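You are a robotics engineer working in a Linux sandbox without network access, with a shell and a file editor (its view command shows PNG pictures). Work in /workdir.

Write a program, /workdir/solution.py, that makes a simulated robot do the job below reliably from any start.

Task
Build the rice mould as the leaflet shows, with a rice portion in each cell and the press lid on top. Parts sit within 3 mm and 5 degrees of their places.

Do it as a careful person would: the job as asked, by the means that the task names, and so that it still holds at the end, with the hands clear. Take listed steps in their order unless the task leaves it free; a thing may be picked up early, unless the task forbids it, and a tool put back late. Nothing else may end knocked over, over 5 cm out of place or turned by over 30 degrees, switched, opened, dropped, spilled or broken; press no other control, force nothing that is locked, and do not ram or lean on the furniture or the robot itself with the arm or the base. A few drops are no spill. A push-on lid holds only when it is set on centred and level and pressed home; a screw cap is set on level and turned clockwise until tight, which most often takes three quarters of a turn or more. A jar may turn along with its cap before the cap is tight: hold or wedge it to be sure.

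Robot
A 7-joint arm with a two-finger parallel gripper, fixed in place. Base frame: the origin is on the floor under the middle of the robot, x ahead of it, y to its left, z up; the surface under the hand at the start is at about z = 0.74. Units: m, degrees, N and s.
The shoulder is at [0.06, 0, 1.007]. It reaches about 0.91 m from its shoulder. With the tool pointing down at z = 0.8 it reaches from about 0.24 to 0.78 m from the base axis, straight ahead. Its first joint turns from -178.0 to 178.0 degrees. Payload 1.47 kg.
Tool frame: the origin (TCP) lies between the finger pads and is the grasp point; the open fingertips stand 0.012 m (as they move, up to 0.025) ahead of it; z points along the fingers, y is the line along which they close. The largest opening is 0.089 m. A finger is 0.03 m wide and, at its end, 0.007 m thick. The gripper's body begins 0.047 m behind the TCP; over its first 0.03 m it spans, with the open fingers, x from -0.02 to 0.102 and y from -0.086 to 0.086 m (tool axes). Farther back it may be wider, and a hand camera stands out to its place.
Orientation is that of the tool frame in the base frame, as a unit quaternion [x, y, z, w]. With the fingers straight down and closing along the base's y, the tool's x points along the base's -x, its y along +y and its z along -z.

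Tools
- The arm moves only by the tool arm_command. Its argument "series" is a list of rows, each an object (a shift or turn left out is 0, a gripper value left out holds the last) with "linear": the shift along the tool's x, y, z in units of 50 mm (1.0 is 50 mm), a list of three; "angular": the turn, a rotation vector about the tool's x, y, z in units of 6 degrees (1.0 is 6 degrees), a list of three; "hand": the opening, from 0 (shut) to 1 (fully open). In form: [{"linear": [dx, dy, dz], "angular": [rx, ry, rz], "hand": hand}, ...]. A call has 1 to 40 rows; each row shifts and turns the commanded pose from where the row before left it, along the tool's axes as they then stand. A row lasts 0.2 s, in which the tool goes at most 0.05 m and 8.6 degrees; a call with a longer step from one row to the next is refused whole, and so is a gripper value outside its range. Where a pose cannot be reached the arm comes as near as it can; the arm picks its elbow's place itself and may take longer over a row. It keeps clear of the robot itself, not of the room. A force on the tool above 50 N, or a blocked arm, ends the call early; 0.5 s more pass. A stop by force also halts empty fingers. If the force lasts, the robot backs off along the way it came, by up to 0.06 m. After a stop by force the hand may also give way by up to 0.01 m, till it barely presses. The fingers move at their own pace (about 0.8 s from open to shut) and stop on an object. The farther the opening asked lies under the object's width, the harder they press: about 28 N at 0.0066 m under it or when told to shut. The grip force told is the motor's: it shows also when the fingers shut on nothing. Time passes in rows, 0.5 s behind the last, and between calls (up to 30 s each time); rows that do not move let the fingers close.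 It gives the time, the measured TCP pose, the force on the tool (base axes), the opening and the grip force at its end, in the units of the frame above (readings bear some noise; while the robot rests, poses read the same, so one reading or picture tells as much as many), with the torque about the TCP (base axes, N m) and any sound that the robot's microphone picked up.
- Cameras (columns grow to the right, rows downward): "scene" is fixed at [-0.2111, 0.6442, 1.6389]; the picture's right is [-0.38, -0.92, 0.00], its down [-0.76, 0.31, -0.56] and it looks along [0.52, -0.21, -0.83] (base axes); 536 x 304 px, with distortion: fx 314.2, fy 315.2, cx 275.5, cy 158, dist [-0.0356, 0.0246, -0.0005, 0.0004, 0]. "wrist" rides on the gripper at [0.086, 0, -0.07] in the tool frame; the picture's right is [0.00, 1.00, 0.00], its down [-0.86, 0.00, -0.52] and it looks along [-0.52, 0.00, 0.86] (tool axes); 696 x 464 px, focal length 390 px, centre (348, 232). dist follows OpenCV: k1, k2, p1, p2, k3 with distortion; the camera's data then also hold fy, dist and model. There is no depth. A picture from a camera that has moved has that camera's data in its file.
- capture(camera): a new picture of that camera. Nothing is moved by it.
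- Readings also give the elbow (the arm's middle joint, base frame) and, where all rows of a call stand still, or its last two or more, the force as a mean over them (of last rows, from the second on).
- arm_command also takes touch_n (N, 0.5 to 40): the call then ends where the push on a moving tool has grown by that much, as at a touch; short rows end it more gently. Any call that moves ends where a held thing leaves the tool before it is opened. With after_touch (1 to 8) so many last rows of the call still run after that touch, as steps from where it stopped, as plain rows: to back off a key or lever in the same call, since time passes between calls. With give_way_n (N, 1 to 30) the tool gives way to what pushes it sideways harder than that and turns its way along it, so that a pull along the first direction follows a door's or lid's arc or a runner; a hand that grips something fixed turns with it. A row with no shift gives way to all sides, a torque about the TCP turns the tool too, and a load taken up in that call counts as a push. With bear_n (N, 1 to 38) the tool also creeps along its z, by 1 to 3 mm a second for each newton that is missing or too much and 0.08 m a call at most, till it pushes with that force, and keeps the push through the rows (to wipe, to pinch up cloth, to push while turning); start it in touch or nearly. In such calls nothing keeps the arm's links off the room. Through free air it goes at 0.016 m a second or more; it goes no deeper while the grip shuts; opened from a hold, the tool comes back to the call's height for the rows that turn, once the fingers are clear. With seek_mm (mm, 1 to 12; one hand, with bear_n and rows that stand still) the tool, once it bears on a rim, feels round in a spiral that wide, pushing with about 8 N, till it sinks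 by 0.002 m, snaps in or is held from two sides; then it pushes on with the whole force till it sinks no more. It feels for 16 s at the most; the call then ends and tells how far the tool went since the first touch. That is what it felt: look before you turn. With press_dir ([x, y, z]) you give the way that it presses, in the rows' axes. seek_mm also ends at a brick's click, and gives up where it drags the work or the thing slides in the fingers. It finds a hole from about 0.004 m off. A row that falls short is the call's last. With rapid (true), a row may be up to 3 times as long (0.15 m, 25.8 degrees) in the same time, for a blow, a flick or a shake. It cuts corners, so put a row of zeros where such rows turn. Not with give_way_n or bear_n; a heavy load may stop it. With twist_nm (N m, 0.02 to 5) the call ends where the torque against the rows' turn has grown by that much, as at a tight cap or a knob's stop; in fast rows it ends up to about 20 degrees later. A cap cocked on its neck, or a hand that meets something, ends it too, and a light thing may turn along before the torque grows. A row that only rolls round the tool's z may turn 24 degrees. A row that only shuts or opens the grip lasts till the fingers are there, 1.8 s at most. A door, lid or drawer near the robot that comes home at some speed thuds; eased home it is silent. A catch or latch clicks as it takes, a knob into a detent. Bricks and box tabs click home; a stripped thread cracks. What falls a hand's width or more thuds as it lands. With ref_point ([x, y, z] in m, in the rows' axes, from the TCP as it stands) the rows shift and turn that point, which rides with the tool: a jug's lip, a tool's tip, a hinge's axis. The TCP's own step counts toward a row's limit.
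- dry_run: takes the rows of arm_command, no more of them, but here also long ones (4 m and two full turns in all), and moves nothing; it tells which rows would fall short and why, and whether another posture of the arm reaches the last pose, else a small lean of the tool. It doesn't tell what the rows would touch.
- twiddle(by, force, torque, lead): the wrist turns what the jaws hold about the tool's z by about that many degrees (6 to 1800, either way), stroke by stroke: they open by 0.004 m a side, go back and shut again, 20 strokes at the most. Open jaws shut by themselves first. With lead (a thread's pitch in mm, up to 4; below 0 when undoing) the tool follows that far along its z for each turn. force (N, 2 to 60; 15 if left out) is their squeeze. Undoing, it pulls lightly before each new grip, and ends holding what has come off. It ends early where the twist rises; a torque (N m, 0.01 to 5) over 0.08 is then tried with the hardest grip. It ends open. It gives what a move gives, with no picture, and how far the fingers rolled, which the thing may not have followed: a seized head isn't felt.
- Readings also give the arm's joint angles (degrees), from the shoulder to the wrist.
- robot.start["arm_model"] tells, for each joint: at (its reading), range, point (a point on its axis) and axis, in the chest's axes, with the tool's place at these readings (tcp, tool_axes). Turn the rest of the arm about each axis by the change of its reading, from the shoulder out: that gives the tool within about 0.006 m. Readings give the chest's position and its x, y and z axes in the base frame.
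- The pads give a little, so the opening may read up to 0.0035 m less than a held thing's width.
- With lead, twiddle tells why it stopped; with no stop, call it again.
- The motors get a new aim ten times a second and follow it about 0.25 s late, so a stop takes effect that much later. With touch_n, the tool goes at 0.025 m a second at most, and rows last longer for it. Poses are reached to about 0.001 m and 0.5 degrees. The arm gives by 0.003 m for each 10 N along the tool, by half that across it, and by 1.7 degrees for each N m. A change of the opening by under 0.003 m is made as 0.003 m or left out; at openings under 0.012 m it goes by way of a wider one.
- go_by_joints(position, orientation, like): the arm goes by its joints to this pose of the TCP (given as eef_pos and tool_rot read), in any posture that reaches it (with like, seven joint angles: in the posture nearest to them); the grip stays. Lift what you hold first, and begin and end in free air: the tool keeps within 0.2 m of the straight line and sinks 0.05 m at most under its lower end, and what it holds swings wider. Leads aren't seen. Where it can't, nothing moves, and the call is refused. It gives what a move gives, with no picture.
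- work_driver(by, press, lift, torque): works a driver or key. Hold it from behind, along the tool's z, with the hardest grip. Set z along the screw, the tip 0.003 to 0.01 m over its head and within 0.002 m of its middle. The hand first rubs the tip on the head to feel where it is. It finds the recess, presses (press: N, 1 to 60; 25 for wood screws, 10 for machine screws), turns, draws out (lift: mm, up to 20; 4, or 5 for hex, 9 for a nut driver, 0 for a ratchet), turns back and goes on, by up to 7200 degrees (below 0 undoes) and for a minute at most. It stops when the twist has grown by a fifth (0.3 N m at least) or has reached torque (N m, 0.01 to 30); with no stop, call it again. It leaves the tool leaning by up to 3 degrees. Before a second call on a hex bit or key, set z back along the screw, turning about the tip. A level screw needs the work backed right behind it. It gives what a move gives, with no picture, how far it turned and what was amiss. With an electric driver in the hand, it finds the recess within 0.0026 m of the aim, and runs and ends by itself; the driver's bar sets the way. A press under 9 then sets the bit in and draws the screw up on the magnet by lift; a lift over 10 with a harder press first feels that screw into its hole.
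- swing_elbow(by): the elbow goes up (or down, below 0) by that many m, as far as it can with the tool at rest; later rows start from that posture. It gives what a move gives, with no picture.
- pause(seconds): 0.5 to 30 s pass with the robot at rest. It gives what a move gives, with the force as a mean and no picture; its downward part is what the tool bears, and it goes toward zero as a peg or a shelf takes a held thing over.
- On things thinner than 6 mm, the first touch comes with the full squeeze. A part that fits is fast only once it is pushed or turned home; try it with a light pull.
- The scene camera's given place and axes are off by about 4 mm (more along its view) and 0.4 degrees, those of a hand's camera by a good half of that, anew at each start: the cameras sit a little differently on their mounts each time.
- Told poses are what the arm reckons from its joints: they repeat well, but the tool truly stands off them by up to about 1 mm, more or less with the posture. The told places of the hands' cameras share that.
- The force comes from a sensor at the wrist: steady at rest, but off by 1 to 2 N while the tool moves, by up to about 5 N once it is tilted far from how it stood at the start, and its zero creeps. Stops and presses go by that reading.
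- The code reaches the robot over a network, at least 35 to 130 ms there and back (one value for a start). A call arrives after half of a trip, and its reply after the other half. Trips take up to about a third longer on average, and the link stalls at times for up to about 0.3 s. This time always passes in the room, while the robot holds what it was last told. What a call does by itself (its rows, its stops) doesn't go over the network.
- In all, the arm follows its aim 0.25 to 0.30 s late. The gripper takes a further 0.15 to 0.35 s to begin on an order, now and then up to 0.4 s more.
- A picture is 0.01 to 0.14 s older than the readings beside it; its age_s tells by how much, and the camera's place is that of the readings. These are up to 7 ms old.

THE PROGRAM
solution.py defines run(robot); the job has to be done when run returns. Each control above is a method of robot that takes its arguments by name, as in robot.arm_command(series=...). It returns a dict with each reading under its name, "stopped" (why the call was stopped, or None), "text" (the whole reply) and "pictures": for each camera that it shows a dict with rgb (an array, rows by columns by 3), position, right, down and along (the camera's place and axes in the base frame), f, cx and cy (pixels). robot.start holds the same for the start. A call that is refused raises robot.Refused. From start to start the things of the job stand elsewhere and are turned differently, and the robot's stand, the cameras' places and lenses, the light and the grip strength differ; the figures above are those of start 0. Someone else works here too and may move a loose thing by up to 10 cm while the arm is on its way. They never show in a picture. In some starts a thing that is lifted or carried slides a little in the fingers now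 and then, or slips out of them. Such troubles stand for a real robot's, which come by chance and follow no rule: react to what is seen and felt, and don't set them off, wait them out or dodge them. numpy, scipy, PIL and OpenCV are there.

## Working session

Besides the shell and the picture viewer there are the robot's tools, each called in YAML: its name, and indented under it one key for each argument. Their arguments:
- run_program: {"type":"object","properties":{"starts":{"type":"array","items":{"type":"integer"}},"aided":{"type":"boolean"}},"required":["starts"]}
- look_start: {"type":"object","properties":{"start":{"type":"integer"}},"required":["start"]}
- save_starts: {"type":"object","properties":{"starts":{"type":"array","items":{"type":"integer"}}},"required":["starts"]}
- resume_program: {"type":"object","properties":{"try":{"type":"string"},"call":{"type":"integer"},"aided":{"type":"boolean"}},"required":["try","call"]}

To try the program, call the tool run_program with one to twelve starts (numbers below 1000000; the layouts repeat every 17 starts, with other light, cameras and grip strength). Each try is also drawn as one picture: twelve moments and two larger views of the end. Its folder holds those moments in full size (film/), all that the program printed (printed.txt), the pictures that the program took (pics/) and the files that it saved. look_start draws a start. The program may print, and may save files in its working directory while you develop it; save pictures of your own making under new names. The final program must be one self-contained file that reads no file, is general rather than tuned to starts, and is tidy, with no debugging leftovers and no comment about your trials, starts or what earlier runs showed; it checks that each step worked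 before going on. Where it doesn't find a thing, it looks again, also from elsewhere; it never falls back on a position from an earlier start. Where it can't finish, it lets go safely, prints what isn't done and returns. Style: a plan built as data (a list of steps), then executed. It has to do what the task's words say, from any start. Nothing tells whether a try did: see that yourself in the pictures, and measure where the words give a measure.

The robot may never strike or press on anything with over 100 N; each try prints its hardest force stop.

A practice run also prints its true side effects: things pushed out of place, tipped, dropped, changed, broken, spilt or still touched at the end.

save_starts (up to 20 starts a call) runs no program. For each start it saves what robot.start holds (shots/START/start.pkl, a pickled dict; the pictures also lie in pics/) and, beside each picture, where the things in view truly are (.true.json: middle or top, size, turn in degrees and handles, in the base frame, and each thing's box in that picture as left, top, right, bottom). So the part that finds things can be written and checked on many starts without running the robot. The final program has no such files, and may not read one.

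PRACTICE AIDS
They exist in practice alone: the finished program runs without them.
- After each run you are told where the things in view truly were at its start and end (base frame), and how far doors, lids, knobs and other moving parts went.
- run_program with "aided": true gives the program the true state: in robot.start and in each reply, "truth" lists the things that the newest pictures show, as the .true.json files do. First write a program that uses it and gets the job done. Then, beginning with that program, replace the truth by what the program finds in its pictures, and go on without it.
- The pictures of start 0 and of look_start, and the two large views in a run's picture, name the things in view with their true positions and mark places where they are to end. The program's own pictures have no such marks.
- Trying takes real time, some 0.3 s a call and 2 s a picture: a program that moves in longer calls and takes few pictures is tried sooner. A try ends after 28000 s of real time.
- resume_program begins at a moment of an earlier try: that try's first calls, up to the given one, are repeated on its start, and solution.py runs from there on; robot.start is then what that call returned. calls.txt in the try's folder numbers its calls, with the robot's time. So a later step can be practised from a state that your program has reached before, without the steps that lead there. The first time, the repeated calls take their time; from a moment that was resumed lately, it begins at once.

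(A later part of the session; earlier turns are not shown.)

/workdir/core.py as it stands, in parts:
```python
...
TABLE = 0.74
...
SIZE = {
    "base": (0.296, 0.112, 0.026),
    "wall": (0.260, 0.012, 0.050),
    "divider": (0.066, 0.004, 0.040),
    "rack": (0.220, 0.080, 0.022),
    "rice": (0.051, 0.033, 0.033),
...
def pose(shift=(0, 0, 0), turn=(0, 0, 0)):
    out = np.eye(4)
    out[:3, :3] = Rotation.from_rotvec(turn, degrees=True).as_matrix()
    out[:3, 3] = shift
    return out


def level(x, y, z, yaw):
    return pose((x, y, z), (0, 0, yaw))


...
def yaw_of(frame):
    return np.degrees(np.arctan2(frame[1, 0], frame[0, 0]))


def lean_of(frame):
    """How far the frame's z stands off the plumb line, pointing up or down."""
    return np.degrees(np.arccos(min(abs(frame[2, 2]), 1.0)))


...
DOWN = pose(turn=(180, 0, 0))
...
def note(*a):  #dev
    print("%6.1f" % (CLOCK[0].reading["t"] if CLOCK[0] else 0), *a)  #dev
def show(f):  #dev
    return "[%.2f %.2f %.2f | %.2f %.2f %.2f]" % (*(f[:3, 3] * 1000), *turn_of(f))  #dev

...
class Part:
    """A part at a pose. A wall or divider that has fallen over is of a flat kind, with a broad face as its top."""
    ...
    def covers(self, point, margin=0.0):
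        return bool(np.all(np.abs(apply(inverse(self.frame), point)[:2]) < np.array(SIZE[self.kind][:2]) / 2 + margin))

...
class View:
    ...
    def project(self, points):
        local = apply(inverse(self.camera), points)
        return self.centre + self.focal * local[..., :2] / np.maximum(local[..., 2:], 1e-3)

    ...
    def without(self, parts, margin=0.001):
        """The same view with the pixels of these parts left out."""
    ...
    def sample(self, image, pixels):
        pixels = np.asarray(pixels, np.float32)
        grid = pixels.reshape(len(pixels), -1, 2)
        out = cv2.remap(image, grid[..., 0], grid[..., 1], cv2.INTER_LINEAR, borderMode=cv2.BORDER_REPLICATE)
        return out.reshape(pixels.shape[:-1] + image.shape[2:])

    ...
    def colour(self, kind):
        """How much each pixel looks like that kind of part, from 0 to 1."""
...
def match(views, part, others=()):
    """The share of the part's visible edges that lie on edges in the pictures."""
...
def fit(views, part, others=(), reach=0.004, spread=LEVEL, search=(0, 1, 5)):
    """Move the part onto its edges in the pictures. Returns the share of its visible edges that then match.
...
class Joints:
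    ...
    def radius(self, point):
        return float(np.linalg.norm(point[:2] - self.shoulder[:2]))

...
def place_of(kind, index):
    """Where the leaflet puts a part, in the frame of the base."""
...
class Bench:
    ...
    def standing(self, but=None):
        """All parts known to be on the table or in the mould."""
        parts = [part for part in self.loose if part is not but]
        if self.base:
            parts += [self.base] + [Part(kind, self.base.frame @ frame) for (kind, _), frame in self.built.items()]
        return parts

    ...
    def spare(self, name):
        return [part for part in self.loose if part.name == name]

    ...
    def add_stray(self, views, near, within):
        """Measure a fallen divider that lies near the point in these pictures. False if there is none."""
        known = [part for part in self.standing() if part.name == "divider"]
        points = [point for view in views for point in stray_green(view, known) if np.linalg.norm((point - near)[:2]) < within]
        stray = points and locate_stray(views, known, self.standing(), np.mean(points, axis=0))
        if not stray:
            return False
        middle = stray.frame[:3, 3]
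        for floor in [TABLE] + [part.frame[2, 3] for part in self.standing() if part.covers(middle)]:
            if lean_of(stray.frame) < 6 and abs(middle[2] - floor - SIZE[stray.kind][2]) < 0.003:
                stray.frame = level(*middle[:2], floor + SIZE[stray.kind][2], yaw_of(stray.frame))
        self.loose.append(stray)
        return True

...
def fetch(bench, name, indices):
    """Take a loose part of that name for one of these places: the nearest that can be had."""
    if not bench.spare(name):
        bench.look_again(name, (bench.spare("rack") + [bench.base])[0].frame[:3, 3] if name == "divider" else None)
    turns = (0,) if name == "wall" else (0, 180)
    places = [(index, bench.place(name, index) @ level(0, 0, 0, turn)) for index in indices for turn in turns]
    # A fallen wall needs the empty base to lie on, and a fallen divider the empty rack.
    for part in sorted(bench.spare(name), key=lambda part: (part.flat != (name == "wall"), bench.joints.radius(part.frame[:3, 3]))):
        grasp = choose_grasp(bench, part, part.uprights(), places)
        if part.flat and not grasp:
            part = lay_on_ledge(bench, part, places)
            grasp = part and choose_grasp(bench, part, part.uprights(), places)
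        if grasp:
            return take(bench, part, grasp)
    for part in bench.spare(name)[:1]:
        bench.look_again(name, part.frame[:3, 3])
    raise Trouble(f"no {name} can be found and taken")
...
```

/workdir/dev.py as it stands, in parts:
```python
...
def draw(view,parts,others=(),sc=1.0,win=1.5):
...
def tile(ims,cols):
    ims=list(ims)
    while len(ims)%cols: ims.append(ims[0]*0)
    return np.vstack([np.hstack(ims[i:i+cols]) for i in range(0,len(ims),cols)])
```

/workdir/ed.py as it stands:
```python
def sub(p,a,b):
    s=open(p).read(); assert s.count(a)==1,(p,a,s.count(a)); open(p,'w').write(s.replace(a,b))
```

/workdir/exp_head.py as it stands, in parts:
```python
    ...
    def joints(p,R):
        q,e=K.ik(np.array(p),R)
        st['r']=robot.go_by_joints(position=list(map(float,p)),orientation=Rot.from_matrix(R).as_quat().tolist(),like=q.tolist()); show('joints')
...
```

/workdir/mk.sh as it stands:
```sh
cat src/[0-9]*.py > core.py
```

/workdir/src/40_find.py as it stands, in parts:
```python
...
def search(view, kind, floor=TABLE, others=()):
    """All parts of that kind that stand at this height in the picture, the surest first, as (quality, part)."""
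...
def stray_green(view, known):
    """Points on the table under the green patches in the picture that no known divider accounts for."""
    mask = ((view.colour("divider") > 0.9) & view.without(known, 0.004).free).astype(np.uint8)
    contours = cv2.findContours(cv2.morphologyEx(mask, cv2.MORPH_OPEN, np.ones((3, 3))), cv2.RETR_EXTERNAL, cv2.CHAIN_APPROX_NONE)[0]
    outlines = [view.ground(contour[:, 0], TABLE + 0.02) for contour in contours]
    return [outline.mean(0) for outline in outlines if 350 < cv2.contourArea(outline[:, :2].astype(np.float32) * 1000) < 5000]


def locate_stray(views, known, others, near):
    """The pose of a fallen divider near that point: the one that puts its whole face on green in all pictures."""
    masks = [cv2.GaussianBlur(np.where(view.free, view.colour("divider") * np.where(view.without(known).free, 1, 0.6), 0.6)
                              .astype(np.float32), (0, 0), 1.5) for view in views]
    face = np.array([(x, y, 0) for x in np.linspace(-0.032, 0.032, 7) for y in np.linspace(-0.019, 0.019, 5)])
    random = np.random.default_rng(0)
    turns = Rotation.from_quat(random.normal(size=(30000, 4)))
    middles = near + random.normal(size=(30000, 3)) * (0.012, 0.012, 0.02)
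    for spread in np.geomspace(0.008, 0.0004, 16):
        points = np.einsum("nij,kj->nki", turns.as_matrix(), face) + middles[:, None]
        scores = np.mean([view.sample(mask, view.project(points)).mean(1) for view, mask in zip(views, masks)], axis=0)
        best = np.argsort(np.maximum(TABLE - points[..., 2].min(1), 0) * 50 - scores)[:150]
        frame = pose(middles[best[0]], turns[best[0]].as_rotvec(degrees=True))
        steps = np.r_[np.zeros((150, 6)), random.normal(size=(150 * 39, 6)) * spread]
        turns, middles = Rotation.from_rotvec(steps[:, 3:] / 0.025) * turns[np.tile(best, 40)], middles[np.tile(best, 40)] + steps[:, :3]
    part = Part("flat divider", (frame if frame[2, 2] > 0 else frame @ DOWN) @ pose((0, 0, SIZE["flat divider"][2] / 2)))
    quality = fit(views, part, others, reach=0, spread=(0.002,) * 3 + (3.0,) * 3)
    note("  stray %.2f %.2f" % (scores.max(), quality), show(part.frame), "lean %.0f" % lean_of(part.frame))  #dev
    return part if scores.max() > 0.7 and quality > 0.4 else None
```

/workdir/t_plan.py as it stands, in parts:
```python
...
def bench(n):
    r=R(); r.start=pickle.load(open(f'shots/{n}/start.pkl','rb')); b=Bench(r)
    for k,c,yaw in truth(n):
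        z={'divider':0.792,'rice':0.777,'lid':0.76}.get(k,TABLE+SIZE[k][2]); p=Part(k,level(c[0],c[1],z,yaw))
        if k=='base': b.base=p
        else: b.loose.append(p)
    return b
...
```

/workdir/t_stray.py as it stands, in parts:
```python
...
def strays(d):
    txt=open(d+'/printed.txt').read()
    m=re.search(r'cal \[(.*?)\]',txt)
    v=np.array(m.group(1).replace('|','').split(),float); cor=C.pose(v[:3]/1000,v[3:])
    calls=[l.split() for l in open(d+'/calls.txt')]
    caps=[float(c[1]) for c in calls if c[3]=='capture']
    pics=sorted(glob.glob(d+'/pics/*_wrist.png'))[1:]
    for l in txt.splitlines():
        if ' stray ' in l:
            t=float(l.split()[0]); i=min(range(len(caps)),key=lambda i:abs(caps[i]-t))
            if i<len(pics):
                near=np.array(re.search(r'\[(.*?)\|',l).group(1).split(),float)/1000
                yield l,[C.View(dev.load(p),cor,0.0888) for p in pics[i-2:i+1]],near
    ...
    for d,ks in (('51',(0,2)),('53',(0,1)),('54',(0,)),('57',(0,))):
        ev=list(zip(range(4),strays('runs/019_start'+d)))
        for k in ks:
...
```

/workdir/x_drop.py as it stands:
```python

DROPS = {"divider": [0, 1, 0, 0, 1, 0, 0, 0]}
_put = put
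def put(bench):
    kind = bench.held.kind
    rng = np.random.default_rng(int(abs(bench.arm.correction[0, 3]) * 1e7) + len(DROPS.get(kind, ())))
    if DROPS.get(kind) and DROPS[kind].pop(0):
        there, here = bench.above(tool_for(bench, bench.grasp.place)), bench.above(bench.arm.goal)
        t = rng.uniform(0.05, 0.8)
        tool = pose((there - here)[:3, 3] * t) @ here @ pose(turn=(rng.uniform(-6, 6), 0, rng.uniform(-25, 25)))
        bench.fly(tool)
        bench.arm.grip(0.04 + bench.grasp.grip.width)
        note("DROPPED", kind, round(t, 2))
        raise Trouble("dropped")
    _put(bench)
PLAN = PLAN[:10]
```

View /workdir/o.png

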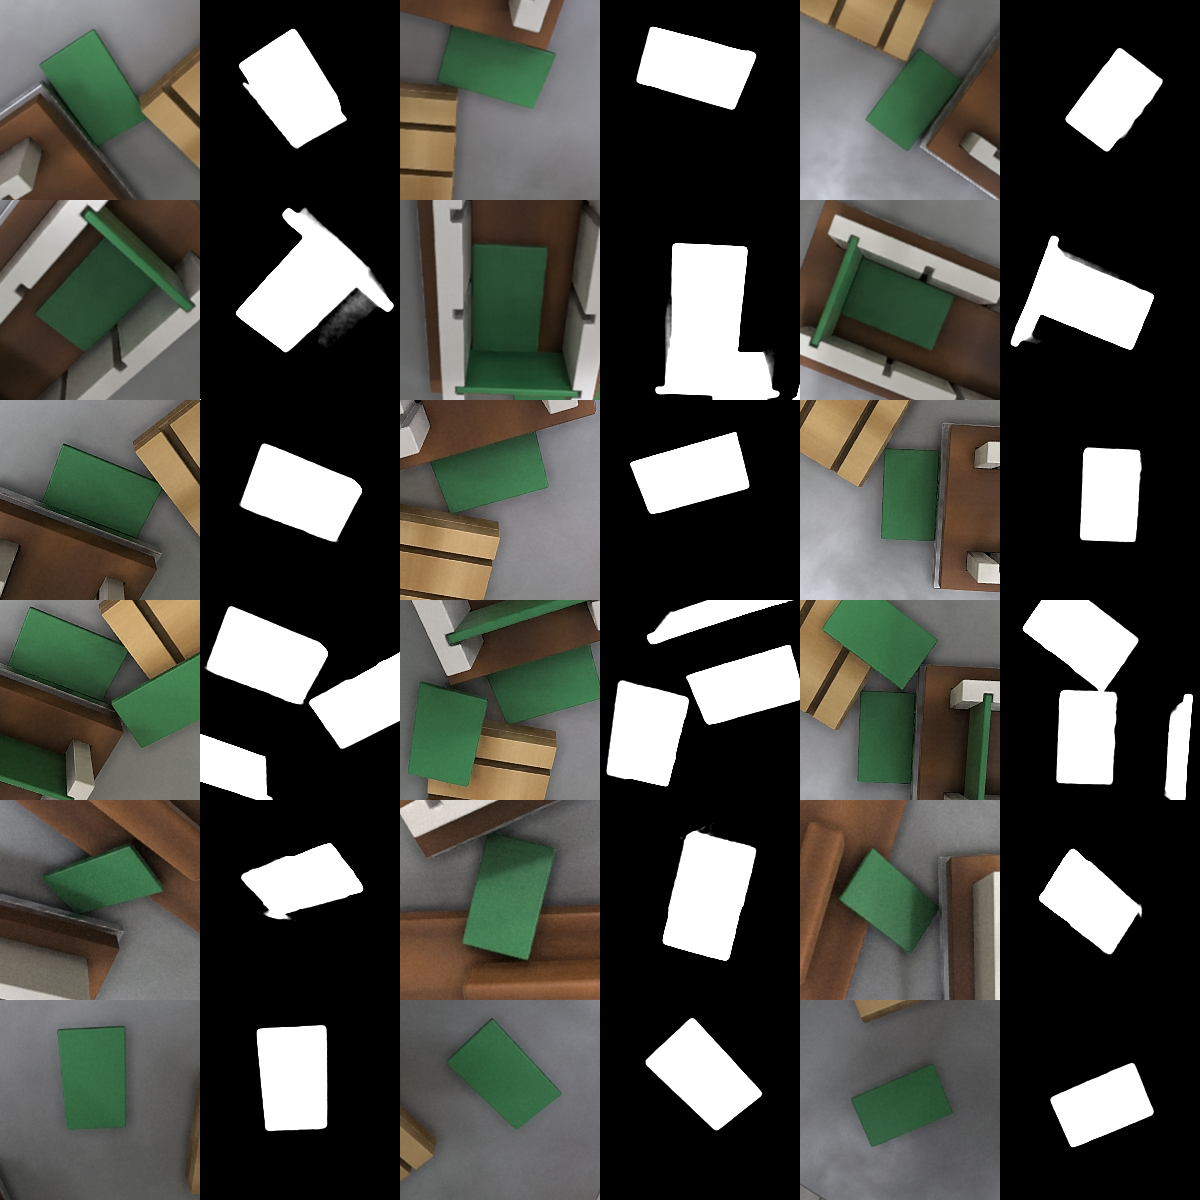

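```bash
cd /workdir; python3 - <<'E'
s=open('src/40_find.py').read()
i=s.index('def locate_stray')
s=s[:i]+'''def locate_stray(views, known, others, near):
    """The pose of a fallen divider near that point: the one that covers the most green and the least else in all pictures."""
    gains = []
    for view in views:
        green, may_hide = view.colour("divider"), ~view.without(others).free
        gain = green * view.without(known).free - (1 - green) * np.where(may_hide, 0.25, 0.8)
        gains.append(cv2.GaussianBlur((gain * view.free).astype(np.float32), (0, 0), 1.5))
    face = np.array([(x, y, 0) for x in np.linspace(-0.032, 0.032, 7) for y in np.linspace(-0.019, 0.019, 5)])
    random = np.random.default_rng(0)
    turns = Rotation.from_quat(random.normal(size=(24000, 4)) * np.repeat([(1, 1, 1, 1), (0.03, 0.03, 1, 1)], 12000, axis=0))
    middles = near + random.normal(size=(24000, 3)) * 0.014
    for spread in np.geomspace(0.006, 0.0004, 14):
        axes = turns.as_matrix()
        points = np.einsum("nij,kj->nki", axes, face) + middles[:, None]
        scores = np.minimum(points[..., 2].min(1) - TABLE, 0) * 100
        for view, gain in zip(views, gains):
            sight = view.camera[:3, 3] - near
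            facing = np.abs(axes[:, :, 2] @ sight) / np.linalg.norm(sight)
            scores += (facing + 0.1) * view.sample(gain, view.project(points)).mean(1) / len(views)
        best = np.argsort(-scores)[:150]
        frame = pose(middles[best[0]], turns[best[0]].as_rotvec(degrees=True))
        steps, parents = np.r_[np.zeros((150, 6)), random.normal(size=(150 * 29, 6)) * spread], np.tile(best, 30)
        turns, middles = Rotation.from_rotvec(steps[:, 3:] / 0.025) * turns[parents], middles[parents] + steps[:, :3]
    part = Part("flat divider", (frame if frame[2, 2] > 0 else frame @ DOWN) @ pose((0, 0, SIZE["flat divider"][2] / 2)))
    fit(views, part, others, reach=0, spread=(0.003,) * 3 + (5.0,) * 3)
    quality = fit(views, part, others, reach=0, spread=(0.002,) * 3 + (3.0,) * 3)
    note("  stray %.2f %.2f" % (scores.max(), quality), show(part.frame), "lean %.0f" % lean_of(part.frame))  #dev
    return part if quality > 0.6 else None
'''
open('src/40_find.py','w').write(s)
E
sh mk.sh; cat > t_stray2.py <<'E'
from t_stray import *
import time
ims=[]
for d,ks in (('51',(0,2)),('53',(0,1)),('54',(0,2)),('57',(0,2))):
    ev=list(zip(range(4),strays('runs/019_start'+d)))
    txt=open('runs/019_start'+d+'/printed.txt').read()
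    b=np.array(re.search(r'cal \[.*?\] \[(.*?)\]',txt).group(1).replace('|','').split(),float); base=C.Part('base',C.pose(b[:3]/1000,b[3:]))
    for k in ks:
        l,views,near=ev[k][1]; print(l)
        known=[C.Part('divider',base.frame@C.place_of('divider',i)) for i in ((0,) if k==0 else (0,5,2))]
        others=[base]+[C.Part('wall',base.frame@C.place_of('wall',i)) for i in (0,1)]+known
        pts=[p for v in views for p in C.stray_green(v,known) if np.linalg.norm((p-near)[:2])<0.05]
        t=time.time(); p=C.locate_stray(views,known,others,np.mean(pts,0)); print('   t %.1f'%(time.time()-t))
        for v in views:
            u=v.project(near).round().astype(int); a=dev.draw(v,[p] if p else [],others)
            a=cv2.copyMakeBorder(a,200,200,200,200,cv2.BORDER_CONSTANT)
            ims.append(a[u[1]+100:u[1]+300,u[0]+100:u[0]+300])
cv2.imwrite('o.png',dev.tile(ims,6))
E
OMP_NUM_THREADS=1 python3 t_stray2.py
```

```text
 180.4   stray 0.94 0.32 [219.54 443.48 773.47 | -39.87 -53.56 -39.52] lean 65
   0.0   stray 0.94 0.91 [226.85 440.22 744.81 | 0.10 -1.49 30.11] lean 1
   t 0.7
 354.3   stray 1.00 0.25 [318.51 385.54 768.21 | -17.63 54.97 30.57] lean 57
   0.0   stray 0.95 0.82 [315.14 384.68 772.38 | -2.33 4.11 -56.42] lean 5
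   t 0.7
 174.2   stray 0.91 0.23 [484.44 166.15 771.64 | -37.90 -58.53 -68.93] lean 65
   0.0   stray 0.94 0.97 [489.83 160.64 747.37 | 0.88 -10.41 -162.31] lean 7
   t 0.6
 393.9   stray 0.97 0.11 [515.73 159.98 767.89 | 0.82 105.87 -125.04] lean 80
   0.0   stray 0.99 0.98 [552.09 187.57 767.08 | -4.11 4.33 -106.41] lean 5
   t 0.6
 164.2   stray 0.99 0.28 [595.73 45.39 771.90 | 6.46 57.10 -36.69] lean 56
   0.0   stray 0.90 0.89 [594.43 47.97 760.36 | 16.78 28.22 -112.85] lean 28
   t 0.6
 324.6   stray 0.98 0.97 [481.25 324.01 781.93 | -11.64 120.86 -121.98] lean 89
   0.0   stray 0.32 0.94 [481.24 324.01 782.34 | -12.10 121.17 -122.20] lean 90
   t 0.6
 199.9   stray 0.94 0.26 [416.01 233.36 770.85 | -63.47 -32.87 -111.33] lean 59
   0.0   stray 0.99 1.00 [413.36 230.74 744.36 | -0.11 -0.13 145.37] lean 0
   t 0.7
 458.2   stray 0.93 0.29 [532.15 144.18 773.57 | -43.87 59.25 64.41] lean 69
   0.0   stray 0.98 0.98 [527.78 136.27 744.92 | -0.38 -0.36 -16.12] lean 1
   t 0.6
```

View /workdir/o.png

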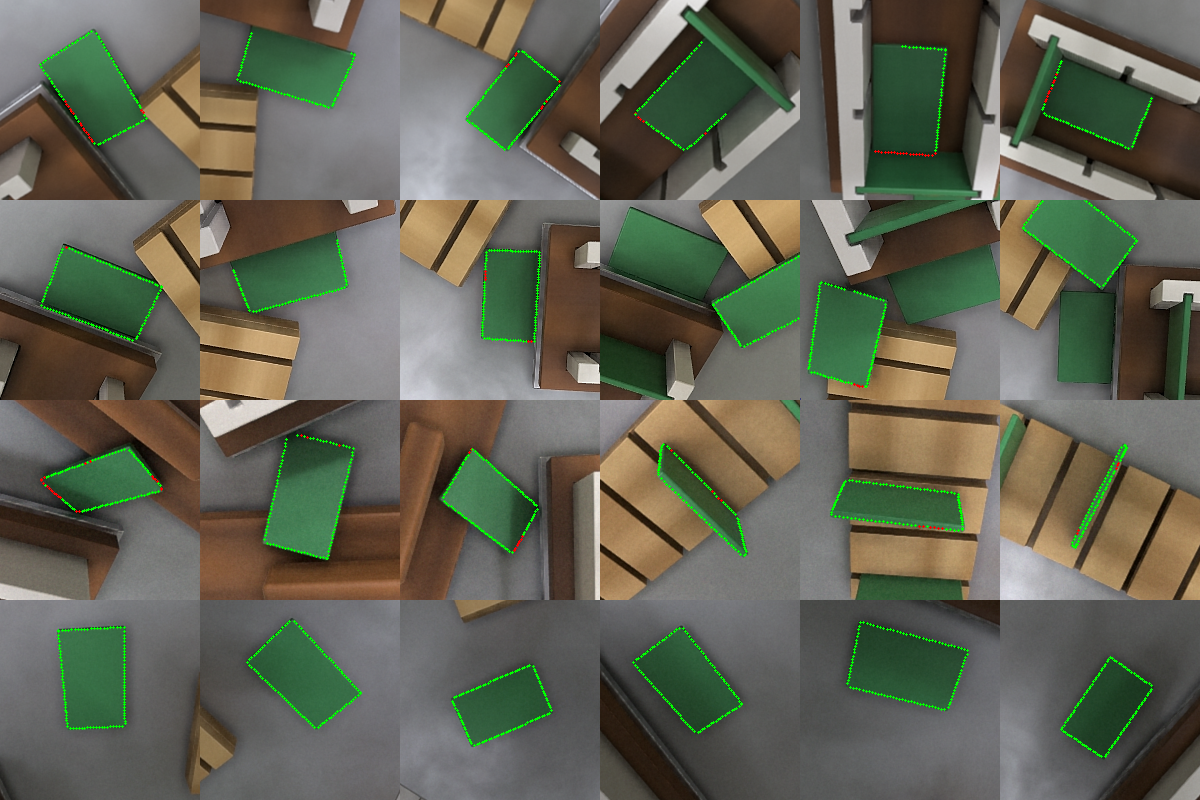

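```bash
cd /workdir; python3 - <<'E'
from ed import sub
sub('src/60_bench.py','''        middle = stray.frame[:3, 3]
        for floor in [TABLE] + [part.frame[2, 3] for part in self.standing() if part.covers(middle)]:
            if lean_of(stray.frame) < 6 and abs(middle[2] - floor - SIZE[stray.kind][2]) < 0.003:
                stray.frame = level(*middle[:2], floor + SIZE[stray.kind][2], yaw_of(stray.frame))
        self.loose.append(stray)
''','''        middle, others = stray.frame[:3, 3], self.standing()
        for floor in [TABLE] + [part.frame[2, 3] for part in others if part.covers(middle)]:
            laid = Part(stray.kind, level(*middle[:2], floor + SIZE[stray.kind][2], yaw_of(stray.frame)))
            if (lean_of(stray.frame) < 12 and abs(middle[2] - laid.frame[2, 3]) < 0.006
                    and fit(views, laid, others, reach=0.002) > match(views, stray, others) - 0.1):
                stray = laid
        note("  stray at", show(stray.frame))  #dev
        self.loose.append(stray)
''')
sub('src/70_take.py','''    # A fallen wall needs the empty base to lie on, and a fallen divider the empty rack.
    for part in sorted(bench.spare(name), key=lambda part: (part.flat != (name == "wall"), bench.joints.radius(part.frame[:3, 3]))):
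''','''    # What has fallen comes first: it may lie in the way, and a wall needs the empty base to lie on.
    for part in sorted(bench.spare(name), key=lambda part: (not part.flat, bench.joints.radius(part.frame[:3, 3]))):
''')
sub('x_drop.py','[0, 1, 0, 0, 1, 0, 0, 0]','[0, 1, 0, 0, 0, 0, 0, 0]')
sub('x_drop.py','PLAN[:10]','PLAN[:7]')
E
sh mk.sh; cat core.py x_drop.py > solution.py
```

```text
(no output)
```

run_program:
  starts: [51,53,54,57,58,59]
  aided: true

```text
start 51: the program ran to its end; ended at 303 s after 197 calls; force stops 0; side effects: none; picture: runs/020_start51/film.png
truly, at the start (base frame, m): mould base middle [0.353, 0.315, 0.753], turned -56.0 degrees; slotted wall middle [0.33, 0.713, 0.765], turned -55.0 degrees; slotted wall middle [0.261, 0.631, 0.765], turned 149.0 degrees; divider middle [0.121, 0.64, 0.772], turned -46.0 degrees; divider middle [0.146, 0.614, 0.772], turned -46.0 degrees; divider middle [0.171, 0.588, 0.772], turned -46.0 degrees; divider middle [0.196, 0.562, 0.772], turned -46.0 degrees; divider middle [0.221, 0.536, 0.772], turned -46.0 degrees; divider middle [0.246, 0.51, 0.772], turned -46.0 degrees; rice portion middle [0.645, 0.139, 0.76], turned -18.0 degrees; rice portion middle [0.711, 0.117, 0.76], turned -18.0 degrees; rice portion middle [0.778, 0.096, 0.76], turned -18.0 degrees; rice portion middle [0.703, 0.206, 0.76], turned -18.0 degrees; rice portion middle [0.77, 0.185, 0.76], turned -18.0 degrees; press lid middle [0.536, 0.483, 0.764], turned 118.0 degrees; red tray middle [0.724, 0.156, 0.745], turned -18.0 degrees
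truly, at the end (base frame, m): mould base middle [0.353, 0.315, 0.753], turned -56.0 degrees; slotted wall middle [0.382, 0.335, 0.781], turned -56.0 degrees; slotted wall middle [0.324, 0.295, 0.781], turned 124.0 degrees; divider middle [0.123, 0.639, 0.772], turned -47.0 degrees; divider middle [0.147, 0.613, 0.772], turned -47.0 degrees; divider middle [0.172, 0.587, 0.772], turned -47.0 degrees; divider middle [0.197, 0.561, 0.772], turned -47.0 degrees; divider middle [0.241, 0.502, 0.764], turned -176.0 degrees; divider middle [0.418, 0.22, 0.786], turned -56.0 degrees; rice portion middle [0.645, 0.139, 0.76], turned -18.0 degrees; rice portion middle [0.711, 0.117, 0.76], turned -18.0 degrees; rice portion middle [0.778, 0.096, 0.76], turned -18.0 degrees; rice portion middle [0.703, 0.206, 0.76], turned -18.0 degrees; rice portion middle [0.77, 0.185, 0.76], turned -18.0 degrees; press lid middle [0.536, 0.483, 0.764], turned 118.0 degrees; divider rack middle [0.184, 0.574, 0.751], turned -46.0 degrees

start 53: the program ran to its end; ended at 276 s after 192 calls; force stops 0; side effects: none; picture: runs/020_start53/film.png
truly, at the start (base frame, m): mould base middle [0.534, -0.006, 0.753], turned -73.0 degrees; slotted wall middle [0.775, 0.32, 0.765], turned -91.0 degrees; slotted wall middle [0.66, 0.345, 0.765], turned 85.0 degrees; divider middle [0.561, 0.385, 0.772], turned -101.0 degrees; divider middle [0.554, 0.35, 0.772], turned -101.0 degrees; divider middle [0.547, 0.315, 0.772], turned -101.0 degrees; divider middle [0.54, 0.279, 0.772], turned -101.0 degrees; divider middle [0.533, 0.244, 0.772], turned -101.0 degrees; divider middle [0.526, 0.209, 0.772], turned -101.0 degrees; rice portion middle [0.538, -0.263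, 0.76], turned -114.0 degrees; rice portion middle [0.51, -0.327, 0.76], turned -114.0 degrees; rice portion middle [0.481, -0.391, 0.76], turned -114.0 degrees; rice portion middle [0.599, -0.328, 0.76], turned -114.0 degrees; rice portion middle [0.57, -0.392, 0.76], turned -114.0 degrees; press lid middle [0.75, 0.013, 0.764], turned -103.0 degrees; divider rack middle [0.543, 0.297, 0.751], turned -101.0 degrees
truly, at the end (base frame, m): mould base middle [0.534, -0.006, 0.753], turned -73.0 degrees; slotted wall middle [0.5, -0.016, 0.781], turned 107.0 degrees; slotted wall middle [0.568, 0.004, 0.781], turned -73.0 degrees; divider middle [0.56, 0.385, 0.772], turned -101.0 degrees; divider middle [0.553, 0.349, 0.772], turned -101.0 degrees; divider middle [0.547, 0.314, 0.772], turned -101.0 degrees; divider middle [0.54, 0.28, 0.772], turned -101.0 degrees; divider middle [0.532, 0.258, 0.764], turned 48.0 degrees; divider middle [0.568, -0.115, 0.786], turned -74.0 degrees; rice portion middle [0.538, -0.263, 0.76], turned -114.0 degrees; rice portion middle [0.51, -0.327, 0.76], turned -114.0 degrees; rice portion middle [0.481, -0.391, 0.76], turned -114.0 degrees; rice portion middle [0.599, -0.328, 0.76], turned -114.0 degrees; rice portion middle [0.57, -0.392, 0.76], turned -114.0 degrees; press lid middle [0.75, 0.013, 0.764], turned -103.0 degrees; divider rack middle [0.543, 0.296, 0.751], turned -101.0 degrees

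start 54: the program ran to its end; ended at 259 s after 175 calls; force stops 0; side effects: none; picture: runs/020_start54/film.png
truly, at the start (base frame, m): mould base middle [0.493, -0.064, 0.753], turned 10.0 degrees; slotted wall middle [0.716, 0.339, 0.765], turned -90.0 degrees; slotted wall middle [0.615, 0.339, 0.765], turned 74.0 degrees; divider middle [0.457, 0.39, 0.772], turned -77.0 degrees; divider middle [0.466, 0.355, 0.772], turned -77.0 degrees; divider middle [0.474, 0.32, 0.772], turned -77.0 degrees; divider middle [0.482, 0.285, 0.772], turned -77.0 degrees; divider middle [0.491, 0.25, 0.772], turned -77.0 degrees; divider middle [0.499, 0.215, 0.772], turned -77.0 degrees; rice portion middle [0.537, -0.236, 0.76], turned -91.0 degrees; rice portion middle [0.536, -0.306, 0.76], turned -91.0 degrees; rice portion middle [0.535, -0.376, 0.76], turned -91.0 degrees; rice portion middle [0.618, -0.272, 0.76], turned -91.0 degrees; rice portion middle [0.617, -0.342, 0.76], turned -91.0 degrees; press lid middle [0.585, 0.105, 0.764], turned -10.0 degrees; divider rack middle [0.478, 0.302, 0.751], turned -77.0 degrees
truly, at the end (base frame, m):

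start 57: the program ran to its end; ended at 356 s after 226 calls; force stops 0; side effects: none; picture: runs/020_start57/film.png
truly, at the start (base frame, m): mould base middle [0.534, 0.026, 0.753], turned -22.0 degrees; slotted wall middle [0.853, 0.356, 0.765], turned -112.0 degrees; slotted wall middle [0.735, 0.375, 0.765], turned 89.0 degrees; divider middle [0.602, 0.425, 0.772], turned -127.0 degrees; divider middle [0.58, 0.396, 0.772], turned -127.0 degrees; divider middle [0.559, 0.367, 0.772], turned -127.0 degrees; divider middle [0.538, 0.338, 0.772], turned -127.0 degrees; divider middle [0.516, 0.309, 0.772], turned -127.0 degrees; divider middle [0.495, 0.28, 0.772], turned -127.0 degrees; rice portion middle [0.667, -0.174, 0.76], turned -110.0 degrees; rice portion middle [0.642, -0.24, 0.76], turned -110.0 degrees; rice portion middle [0.618, -0.305, 0.76], turned -110.0 degrees; rice portion middle [0.731, -0.235, 0.76], turned -110.0 degrees; rice portion middle [0.707, -0.301, 0.76], turned -110.0 degrees; press lid middle [0.785, 0.081, 0.764], turned -82.0 degrees
truly, at the end (base frame, m): mould base middle [0.534, 0.026, 0.753], turned -22.0 degrees; slotted wall middle [0.521, -0.007, 0.781], turned 158.0 degrees; slotted wall middle [0.548, 0.059, 0.781], turned -22.0 degrees; divider middle [0.601, 0.424, 0.772], turned -127.0 degrees; divider middle [0.58, 0.395, 0.772], turned -127.0 degrees; divider middle [0.558, 0.366, 0.772], turned -127.0 degrees; divider middle [0.555, 0.016, 0.786], turned -23.0 degrees; divider middle [0.428, 0.069, 0.786], turned -22.0 degrees; divider middle [0.641, -0.018, 0.786], turned -22.0 degrees; rice portion middle [0.667, -0.174, 0.76], turned -110.0 degrees; rice portion middle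 [0.618, -0.305, 0.76], turned -110.0 degrees; rice portion middle [0.731, -0.235, 0.76], turned -110.0 degrees; rice portion middle [0.707, -0.301, 0.76], turned -110.0 degrees; press lid middle [0.785, 0.081, 0.764], turned -82.0 degrees; red tray middle [0.681, -0.254, 0.745], turned -110.0 degrees; divider rack middle [0.547, 0.352, 0.751], turned -127.0 degrees

start 58: the program ran to its end; ended at 342 s after 224 calls; force stops 0; side effects: none; picture: runs/020_start58/film.png
truly, at the start (base frame, m): mould base middle [0.59, 0.057, 0.753], turned 12.0 degrees; slotted wall middle [0.632, 0.408, 0.765], turned -84.0 degrees; slotted wall middle [0.587, 0.359, 0.765], turned 92.0 degrees; divider middle [0.509, 0.46, 0.772], turned -107.0 degrees; divider middle [0.498, 0.425, 0.772], turned -107.0 degrees; divider middle [0.488, 0.391, 0.772], turned -107.0 degrees; divider middle [0.477, 0.356, 0.772], turned -107.0 degrees; divider middle [0.466, 0.322, 0.772], turned -107.0 degrees; divider middle [0.455, 0.288, 0.772], turned -107.0 degrees; rice portion middle [0.516, -0.163, 0.76], turned -63.0 degrees; rice portion middle [0.547, -0.226, 0.76], turned -63.0 degrees; rice portion middle [0.578, -0.289, 0.76], turned -63.0 degrees; rice portion middle [0.605, -0.158, 0.76], turned -63.0 degrees; rice portion middle [0.636, -0.221, 0.76], turned -63.0 degrees; press lid middle [0.723, 0.342, 0.764], turned 84.0 degrees; divider rack middle [0.482, 0.374, 0.751], turned -107.0 degrees
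truly, at the end (base frame, m): mould base middle [0.59, 0.057, 0.753], turned 12.0 degrees; slotted wall middle [0.598, 0.023, 0.781], turned -168.0 degrees; slotted wall middle [0.583, 0.091, 0.781], turned 12.0 degrees; divider middle [0.509, 0.459, 0.772], turned -108.0 degrees; divider middle [0.498, 0.424, 0.772], turned -108.0 degrees; divider middle [0.487, 0.39, 0.772], turned -108.0 degrees; divider middle [0.568, 0.053, 0.786], turned -168.0 degrees; divider middle [0.703, 0.081, 0.786], turned 12.0 degrees; divider middle [0.478, 0.032, 0.786], turned -168.0 degrees; rice portion middle [0.516, -0.163, 0.76], turned -63.0 degrees; rice portion middle [0.547, -0.226, 0.76], turned -63.0 degrees; rice portion middle [0.578, -0.289, 0.76], turned -63.0 degrees; rice portion middle [0.605, -0.158, 0.76], turned -63.0 degrees; rice portion middle [0.636, -0.221, 0.76], turned -63.0 degrees; press lid middle [0.723, 0.342, 0.764], turned 84.0 degrees; red tray middle [0.584, -0.208, 0.745], turned -63.0 degrees

start 59: the program ran to its end; ended at 307 s after 202 calls; force stops 0; side effects: none; picture: runs/020_start59/film.png
truly, at the start (base frame, m): mould base middle [0.392, -0.055, 0.753], turned 65.0 degrees; slotted wall middle [0.625, 0.248, 0.765], turned -93.0 degrees; slotted wall middle [0.582, 0.275, 0.765], turned 90.0 degrees; divider middle [0.435, 0.326, 0.772], turned -88.0 degrees; divider middle [0.437, 0.29, 0.772], turned -88.0 degrees; divider middle [0.438, 0.254, 0.772], turned -88.0 degrees; divider middle [0.439, 0.218, 0.772], turned -88.0 degrees; divider middle [0.441, 0.182, 0.772], turned -88.0 degrees; divider middle [0.442, 0.146, 0.772], turned -88.0 degrees; rice portion middle [0.415, -0.308,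 0.76], turned -103.0 degrees; rice portion middle [0.399, -0.377, 0.76], turned -103.0 degrees; rice portion middle [0.382, -0.445, 0.76], turned -103.0 degrees; rice portion middle [0.486, -0.362, 0.76], turned -103.0 degrees; rice portion middle [0.47, -0.43, 0.76], turned -103.0 degrees; press lid middle [0.608, -0.087, 0.764], turned -107.0 degrees; red tray middle [0.438, -0.386, 0.745], turned -103.0 degrees
truly, at the end (base frame, m): mould base middle [0.392, -0.055, 0.753], turned 65.0 degrees; slotted wall middle [0.424, -0.069, 0.781], turned -115.0 degrees; slotted wall middle [0.36, -0.039, 0.781], turned 65.0 degrees; divider middle [0.436, 0.325, 0.772], turned -88.0 degrees; divider middle [0.437, 0.289, 0.772], turned -88.0 degrees; divider middle [0.438, 0.253, 0.772], turned -88.0 degrees; divider middle [0.382, -0.075, 0.786], turned -115.0 degrees; divider middle [0.441, 0.05, 0.786], turned -115.0 degrees; divider middle [0.343, -0.159, 0.786], turned -115.0 degrees; rice portion middle [0.399, -0.377, 0.76], turned -103.0 degrees; rice portion middle [0.382, -0.445, 0.76], turned -103.0 degrees; press lid middle [0.608, -0.087, 0.764], turned -107.0 degrees; divider rack middle [0.439, 0.235, 0.751], turned -88.0 degrees; red tray middle [0.438, -0.386, 0.745], turned -103.0 degrees
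```

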